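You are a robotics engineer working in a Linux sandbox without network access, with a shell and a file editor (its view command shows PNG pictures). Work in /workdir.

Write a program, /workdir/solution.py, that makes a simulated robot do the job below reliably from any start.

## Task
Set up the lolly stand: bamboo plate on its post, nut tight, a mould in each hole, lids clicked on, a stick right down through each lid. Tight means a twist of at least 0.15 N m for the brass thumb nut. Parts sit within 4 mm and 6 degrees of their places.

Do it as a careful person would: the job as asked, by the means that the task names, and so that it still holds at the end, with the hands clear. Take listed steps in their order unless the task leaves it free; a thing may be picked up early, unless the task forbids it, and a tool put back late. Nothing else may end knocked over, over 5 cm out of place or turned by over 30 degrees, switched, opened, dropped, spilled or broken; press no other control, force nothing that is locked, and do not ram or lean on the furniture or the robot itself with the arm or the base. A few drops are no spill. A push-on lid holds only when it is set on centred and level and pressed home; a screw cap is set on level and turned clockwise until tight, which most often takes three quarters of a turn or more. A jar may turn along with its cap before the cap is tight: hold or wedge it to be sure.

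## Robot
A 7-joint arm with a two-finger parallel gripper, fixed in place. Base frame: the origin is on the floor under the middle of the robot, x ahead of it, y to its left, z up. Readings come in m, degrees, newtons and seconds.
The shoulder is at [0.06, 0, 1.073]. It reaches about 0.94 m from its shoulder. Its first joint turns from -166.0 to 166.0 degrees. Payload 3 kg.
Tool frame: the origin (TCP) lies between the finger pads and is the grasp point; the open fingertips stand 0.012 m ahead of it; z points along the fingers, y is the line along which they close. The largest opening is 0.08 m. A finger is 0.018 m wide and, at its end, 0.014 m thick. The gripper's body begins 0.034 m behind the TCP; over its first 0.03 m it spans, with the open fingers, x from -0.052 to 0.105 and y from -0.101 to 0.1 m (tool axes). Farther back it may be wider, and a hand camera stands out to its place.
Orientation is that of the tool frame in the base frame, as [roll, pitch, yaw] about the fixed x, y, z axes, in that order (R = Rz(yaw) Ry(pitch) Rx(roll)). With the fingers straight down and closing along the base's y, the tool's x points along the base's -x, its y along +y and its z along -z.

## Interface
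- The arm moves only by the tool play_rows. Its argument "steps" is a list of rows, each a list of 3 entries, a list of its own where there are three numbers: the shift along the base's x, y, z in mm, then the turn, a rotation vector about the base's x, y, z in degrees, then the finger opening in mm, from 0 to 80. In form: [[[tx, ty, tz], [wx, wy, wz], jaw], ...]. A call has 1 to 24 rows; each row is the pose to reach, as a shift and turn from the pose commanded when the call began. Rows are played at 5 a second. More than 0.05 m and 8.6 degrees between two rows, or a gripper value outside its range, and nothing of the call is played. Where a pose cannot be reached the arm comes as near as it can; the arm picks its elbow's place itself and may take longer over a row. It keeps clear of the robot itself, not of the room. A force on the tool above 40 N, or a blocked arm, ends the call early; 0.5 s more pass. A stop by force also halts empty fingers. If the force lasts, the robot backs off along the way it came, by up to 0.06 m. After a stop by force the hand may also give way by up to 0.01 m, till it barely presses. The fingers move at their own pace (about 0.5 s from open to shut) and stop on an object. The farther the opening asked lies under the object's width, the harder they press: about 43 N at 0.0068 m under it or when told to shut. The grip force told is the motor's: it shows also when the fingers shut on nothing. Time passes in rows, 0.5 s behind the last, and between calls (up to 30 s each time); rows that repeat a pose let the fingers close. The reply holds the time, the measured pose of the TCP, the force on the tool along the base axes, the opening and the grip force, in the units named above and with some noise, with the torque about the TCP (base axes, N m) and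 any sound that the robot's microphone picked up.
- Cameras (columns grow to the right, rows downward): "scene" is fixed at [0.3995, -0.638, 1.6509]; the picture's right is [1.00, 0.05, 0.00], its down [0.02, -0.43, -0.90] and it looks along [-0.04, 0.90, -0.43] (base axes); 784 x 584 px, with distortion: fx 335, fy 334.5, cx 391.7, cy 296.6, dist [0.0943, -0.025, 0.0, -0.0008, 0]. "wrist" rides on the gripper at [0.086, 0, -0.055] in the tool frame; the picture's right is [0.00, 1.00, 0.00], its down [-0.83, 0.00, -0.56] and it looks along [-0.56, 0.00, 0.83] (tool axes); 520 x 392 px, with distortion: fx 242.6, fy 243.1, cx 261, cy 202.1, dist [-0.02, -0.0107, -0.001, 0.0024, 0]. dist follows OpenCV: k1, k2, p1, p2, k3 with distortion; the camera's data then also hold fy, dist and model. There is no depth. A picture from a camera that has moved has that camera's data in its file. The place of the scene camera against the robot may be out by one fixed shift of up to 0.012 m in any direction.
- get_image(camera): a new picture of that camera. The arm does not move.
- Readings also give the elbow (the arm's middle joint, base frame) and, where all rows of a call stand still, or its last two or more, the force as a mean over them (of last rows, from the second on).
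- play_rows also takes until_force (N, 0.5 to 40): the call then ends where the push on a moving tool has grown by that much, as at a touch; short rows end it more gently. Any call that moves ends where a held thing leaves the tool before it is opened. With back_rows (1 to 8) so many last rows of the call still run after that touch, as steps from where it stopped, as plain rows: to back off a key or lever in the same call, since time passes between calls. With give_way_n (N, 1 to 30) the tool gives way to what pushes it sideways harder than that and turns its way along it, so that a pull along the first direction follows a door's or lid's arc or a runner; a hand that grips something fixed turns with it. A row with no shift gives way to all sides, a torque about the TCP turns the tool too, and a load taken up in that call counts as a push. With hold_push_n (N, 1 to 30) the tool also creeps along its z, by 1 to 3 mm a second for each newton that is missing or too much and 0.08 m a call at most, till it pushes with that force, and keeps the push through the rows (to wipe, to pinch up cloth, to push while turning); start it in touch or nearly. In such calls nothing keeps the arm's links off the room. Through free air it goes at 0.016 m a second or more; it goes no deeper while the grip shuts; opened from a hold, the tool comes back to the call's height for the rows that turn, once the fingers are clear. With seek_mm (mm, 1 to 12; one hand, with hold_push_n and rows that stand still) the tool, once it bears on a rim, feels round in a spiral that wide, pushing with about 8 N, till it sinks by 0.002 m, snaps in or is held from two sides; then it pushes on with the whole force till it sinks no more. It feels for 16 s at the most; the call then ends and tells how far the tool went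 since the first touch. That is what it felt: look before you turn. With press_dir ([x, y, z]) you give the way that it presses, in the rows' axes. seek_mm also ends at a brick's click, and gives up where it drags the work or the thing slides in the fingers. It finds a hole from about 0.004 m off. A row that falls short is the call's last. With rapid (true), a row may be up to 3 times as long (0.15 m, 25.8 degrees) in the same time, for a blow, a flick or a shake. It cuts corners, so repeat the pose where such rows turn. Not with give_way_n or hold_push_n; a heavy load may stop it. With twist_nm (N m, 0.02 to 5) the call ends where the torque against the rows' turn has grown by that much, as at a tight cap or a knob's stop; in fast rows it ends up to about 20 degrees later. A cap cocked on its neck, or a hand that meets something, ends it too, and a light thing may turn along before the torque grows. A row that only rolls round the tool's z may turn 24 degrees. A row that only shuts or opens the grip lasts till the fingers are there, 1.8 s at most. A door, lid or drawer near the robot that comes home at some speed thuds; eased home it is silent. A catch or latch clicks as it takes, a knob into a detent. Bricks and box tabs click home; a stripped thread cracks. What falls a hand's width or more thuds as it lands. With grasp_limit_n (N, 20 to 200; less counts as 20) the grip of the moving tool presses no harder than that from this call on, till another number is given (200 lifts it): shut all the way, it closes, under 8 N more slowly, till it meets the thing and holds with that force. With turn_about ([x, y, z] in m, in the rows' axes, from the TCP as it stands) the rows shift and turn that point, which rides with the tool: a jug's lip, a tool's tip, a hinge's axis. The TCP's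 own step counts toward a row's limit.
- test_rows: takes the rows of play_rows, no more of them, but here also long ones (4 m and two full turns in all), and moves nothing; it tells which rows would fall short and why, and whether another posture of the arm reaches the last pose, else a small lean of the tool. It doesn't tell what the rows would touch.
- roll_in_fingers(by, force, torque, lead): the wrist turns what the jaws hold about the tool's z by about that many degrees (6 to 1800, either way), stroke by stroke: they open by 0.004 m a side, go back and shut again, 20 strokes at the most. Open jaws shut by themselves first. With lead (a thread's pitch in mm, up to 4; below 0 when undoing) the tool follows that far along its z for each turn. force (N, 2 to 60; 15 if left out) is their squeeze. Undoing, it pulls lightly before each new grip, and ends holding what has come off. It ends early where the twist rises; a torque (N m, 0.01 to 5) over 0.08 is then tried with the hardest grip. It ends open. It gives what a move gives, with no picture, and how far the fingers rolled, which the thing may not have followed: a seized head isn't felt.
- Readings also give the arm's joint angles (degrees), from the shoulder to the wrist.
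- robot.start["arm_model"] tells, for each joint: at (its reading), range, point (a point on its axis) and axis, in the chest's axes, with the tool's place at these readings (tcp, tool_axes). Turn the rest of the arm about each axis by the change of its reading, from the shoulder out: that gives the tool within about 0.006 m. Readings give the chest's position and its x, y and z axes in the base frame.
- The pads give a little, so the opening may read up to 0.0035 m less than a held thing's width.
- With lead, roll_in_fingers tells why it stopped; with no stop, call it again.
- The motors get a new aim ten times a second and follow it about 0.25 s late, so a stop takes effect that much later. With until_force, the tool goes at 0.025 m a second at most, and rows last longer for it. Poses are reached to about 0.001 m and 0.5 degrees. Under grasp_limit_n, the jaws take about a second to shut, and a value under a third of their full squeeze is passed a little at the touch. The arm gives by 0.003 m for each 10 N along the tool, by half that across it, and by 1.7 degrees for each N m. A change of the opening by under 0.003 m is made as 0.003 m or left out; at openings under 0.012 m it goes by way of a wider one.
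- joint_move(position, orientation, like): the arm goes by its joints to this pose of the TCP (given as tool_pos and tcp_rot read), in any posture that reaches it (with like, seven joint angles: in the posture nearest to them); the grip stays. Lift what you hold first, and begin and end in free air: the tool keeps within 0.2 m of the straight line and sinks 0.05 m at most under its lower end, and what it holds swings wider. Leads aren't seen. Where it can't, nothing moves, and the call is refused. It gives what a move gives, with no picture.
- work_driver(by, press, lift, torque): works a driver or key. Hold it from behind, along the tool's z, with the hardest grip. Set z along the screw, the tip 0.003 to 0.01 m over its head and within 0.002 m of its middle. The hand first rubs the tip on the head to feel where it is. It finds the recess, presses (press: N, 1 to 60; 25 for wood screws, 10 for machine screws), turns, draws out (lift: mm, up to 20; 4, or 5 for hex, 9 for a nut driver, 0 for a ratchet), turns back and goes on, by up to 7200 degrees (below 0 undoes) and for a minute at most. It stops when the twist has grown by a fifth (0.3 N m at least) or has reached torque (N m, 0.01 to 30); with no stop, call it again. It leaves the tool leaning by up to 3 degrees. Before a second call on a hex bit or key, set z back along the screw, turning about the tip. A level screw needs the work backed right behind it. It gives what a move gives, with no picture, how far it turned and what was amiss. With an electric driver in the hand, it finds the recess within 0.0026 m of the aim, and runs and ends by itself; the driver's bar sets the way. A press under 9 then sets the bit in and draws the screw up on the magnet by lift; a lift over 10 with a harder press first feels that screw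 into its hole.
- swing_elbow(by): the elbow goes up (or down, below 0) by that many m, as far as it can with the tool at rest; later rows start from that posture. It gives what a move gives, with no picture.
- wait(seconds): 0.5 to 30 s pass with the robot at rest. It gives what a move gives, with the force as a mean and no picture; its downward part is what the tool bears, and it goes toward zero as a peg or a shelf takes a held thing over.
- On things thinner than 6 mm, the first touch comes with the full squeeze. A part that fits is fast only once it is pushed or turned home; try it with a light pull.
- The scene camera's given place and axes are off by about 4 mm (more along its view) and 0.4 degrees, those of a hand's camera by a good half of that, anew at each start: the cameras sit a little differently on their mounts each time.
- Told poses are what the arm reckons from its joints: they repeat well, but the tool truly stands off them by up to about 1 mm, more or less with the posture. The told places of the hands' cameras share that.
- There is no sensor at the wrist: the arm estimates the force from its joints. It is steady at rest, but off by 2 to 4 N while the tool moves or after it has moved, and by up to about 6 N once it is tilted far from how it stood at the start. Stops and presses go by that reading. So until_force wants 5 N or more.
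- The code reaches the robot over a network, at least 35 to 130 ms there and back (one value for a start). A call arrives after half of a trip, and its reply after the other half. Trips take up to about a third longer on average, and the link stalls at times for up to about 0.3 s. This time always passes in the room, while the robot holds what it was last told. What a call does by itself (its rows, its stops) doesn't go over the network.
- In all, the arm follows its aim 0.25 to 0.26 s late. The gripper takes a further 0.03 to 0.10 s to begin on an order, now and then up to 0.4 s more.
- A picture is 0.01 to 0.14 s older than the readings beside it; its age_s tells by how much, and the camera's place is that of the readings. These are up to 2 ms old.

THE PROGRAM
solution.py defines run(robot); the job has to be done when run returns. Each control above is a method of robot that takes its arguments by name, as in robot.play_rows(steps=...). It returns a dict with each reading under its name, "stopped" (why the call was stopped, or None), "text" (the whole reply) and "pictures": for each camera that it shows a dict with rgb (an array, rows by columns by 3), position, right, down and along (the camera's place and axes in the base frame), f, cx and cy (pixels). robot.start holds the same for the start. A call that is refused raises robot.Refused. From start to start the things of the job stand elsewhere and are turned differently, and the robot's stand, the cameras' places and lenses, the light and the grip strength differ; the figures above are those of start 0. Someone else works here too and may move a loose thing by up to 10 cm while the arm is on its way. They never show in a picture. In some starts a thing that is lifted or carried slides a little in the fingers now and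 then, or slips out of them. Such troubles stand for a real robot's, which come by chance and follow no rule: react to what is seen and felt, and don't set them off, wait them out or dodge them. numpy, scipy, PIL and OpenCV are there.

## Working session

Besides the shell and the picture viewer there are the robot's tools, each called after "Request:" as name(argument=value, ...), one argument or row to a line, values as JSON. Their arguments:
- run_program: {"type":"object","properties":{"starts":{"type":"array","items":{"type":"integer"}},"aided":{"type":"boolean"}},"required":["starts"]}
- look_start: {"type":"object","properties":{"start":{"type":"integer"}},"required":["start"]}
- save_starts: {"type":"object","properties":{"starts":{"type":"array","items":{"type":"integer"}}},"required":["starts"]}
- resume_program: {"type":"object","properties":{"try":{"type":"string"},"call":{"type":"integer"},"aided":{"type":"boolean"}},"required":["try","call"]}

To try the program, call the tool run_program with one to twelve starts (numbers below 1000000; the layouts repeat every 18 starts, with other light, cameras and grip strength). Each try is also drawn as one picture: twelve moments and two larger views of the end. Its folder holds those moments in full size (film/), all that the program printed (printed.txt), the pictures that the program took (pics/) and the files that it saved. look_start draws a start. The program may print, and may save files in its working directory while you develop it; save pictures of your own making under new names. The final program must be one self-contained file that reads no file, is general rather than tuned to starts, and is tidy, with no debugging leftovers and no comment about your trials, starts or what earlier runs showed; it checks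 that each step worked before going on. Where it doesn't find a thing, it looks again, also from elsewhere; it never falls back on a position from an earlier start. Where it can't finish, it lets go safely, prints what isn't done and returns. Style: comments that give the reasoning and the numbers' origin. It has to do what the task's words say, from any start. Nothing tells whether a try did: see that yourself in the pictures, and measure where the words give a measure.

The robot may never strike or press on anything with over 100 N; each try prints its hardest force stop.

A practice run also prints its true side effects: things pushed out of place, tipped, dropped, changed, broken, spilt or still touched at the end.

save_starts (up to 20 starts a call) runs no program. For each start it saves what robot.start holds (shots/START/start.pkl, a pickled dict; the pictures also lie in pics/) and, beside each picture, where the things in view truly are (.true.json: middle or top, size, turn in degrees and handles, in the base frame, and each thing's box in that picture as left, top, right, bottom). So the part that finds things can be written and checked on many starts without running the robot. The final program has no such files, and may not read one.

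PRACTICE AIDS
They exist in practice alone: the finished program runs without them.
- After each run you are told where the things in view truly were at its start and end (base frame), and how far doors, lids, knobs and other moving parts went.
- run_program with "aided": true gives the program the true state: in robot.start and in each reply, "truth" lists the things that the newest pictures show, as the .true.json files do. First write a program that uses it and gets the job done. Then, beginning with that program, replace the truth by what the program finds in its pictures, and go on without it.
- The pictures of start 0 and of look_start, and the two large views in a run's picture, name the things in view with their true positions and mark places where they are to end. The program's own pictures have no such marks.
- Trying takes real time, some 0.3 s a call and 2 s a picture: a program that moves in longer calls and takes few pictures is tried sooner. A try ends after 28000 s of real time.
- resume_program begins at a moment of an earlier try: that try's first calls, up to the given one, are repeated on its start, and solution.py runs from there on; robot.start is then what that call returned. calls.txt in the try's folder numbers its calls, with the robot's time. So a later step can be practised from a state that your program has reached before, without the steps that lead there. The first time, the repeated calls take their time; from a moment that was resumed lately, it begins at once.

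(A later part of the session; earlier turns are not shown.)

View /workdir/v/s53_early.png

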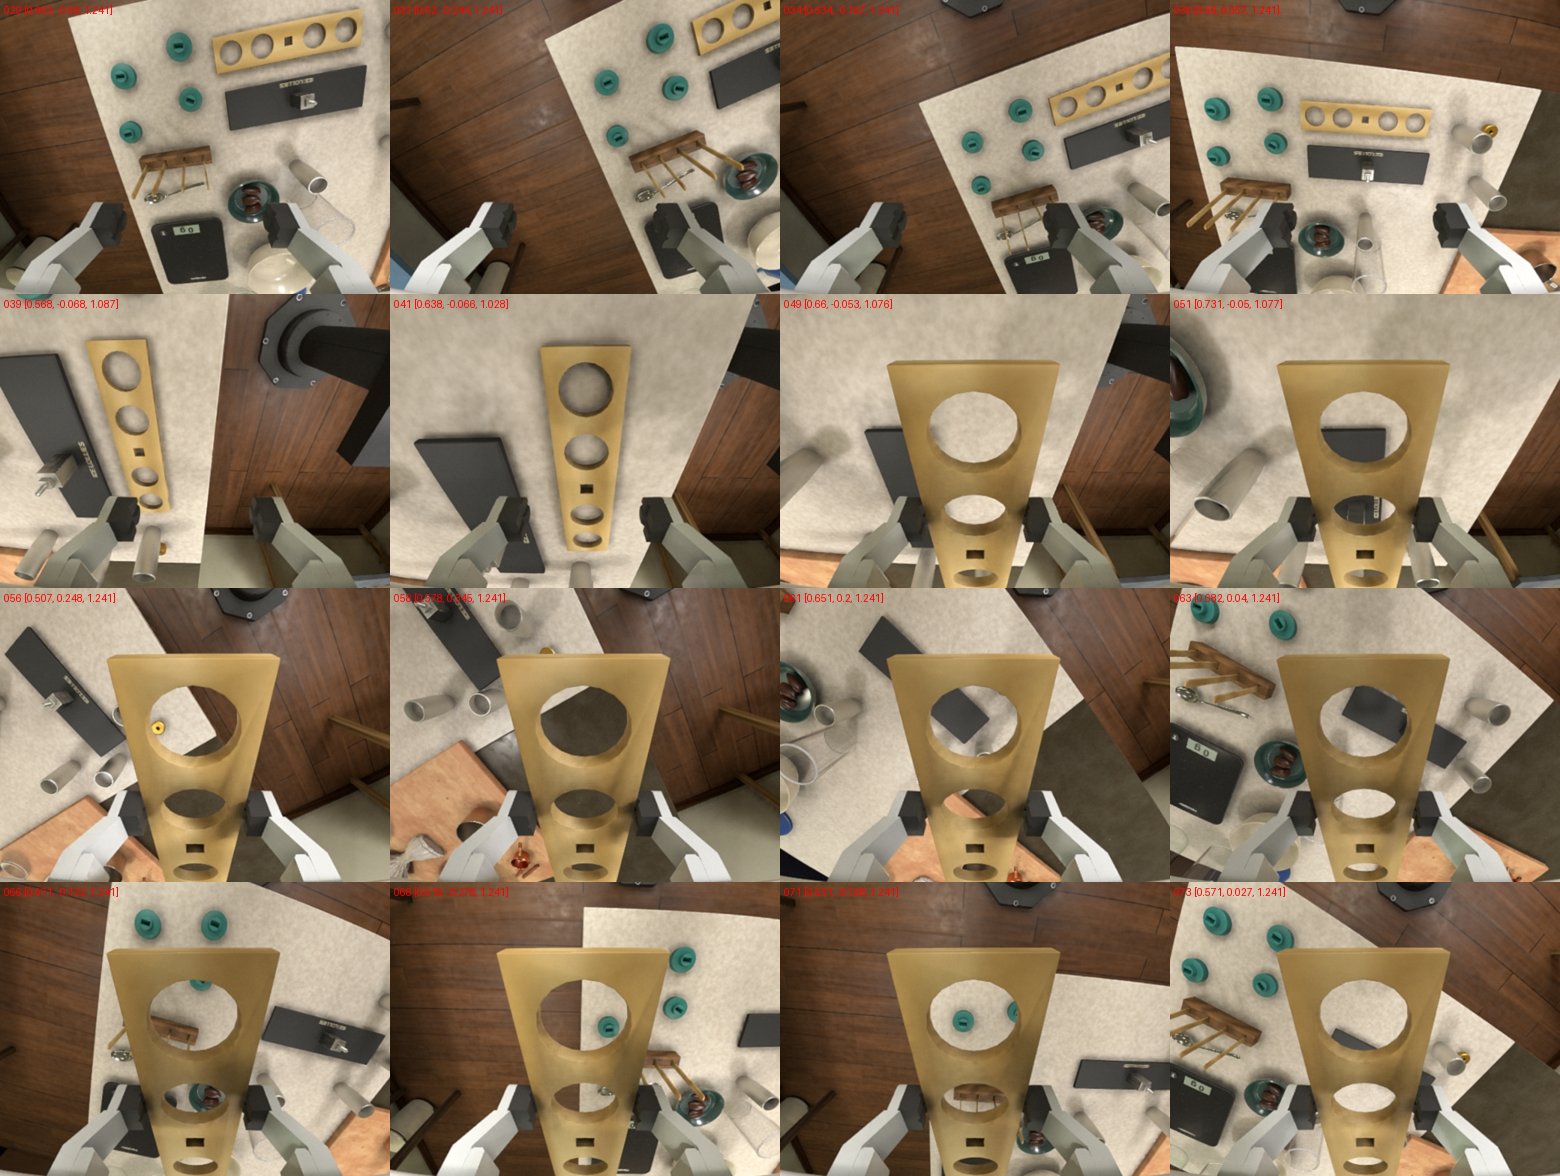

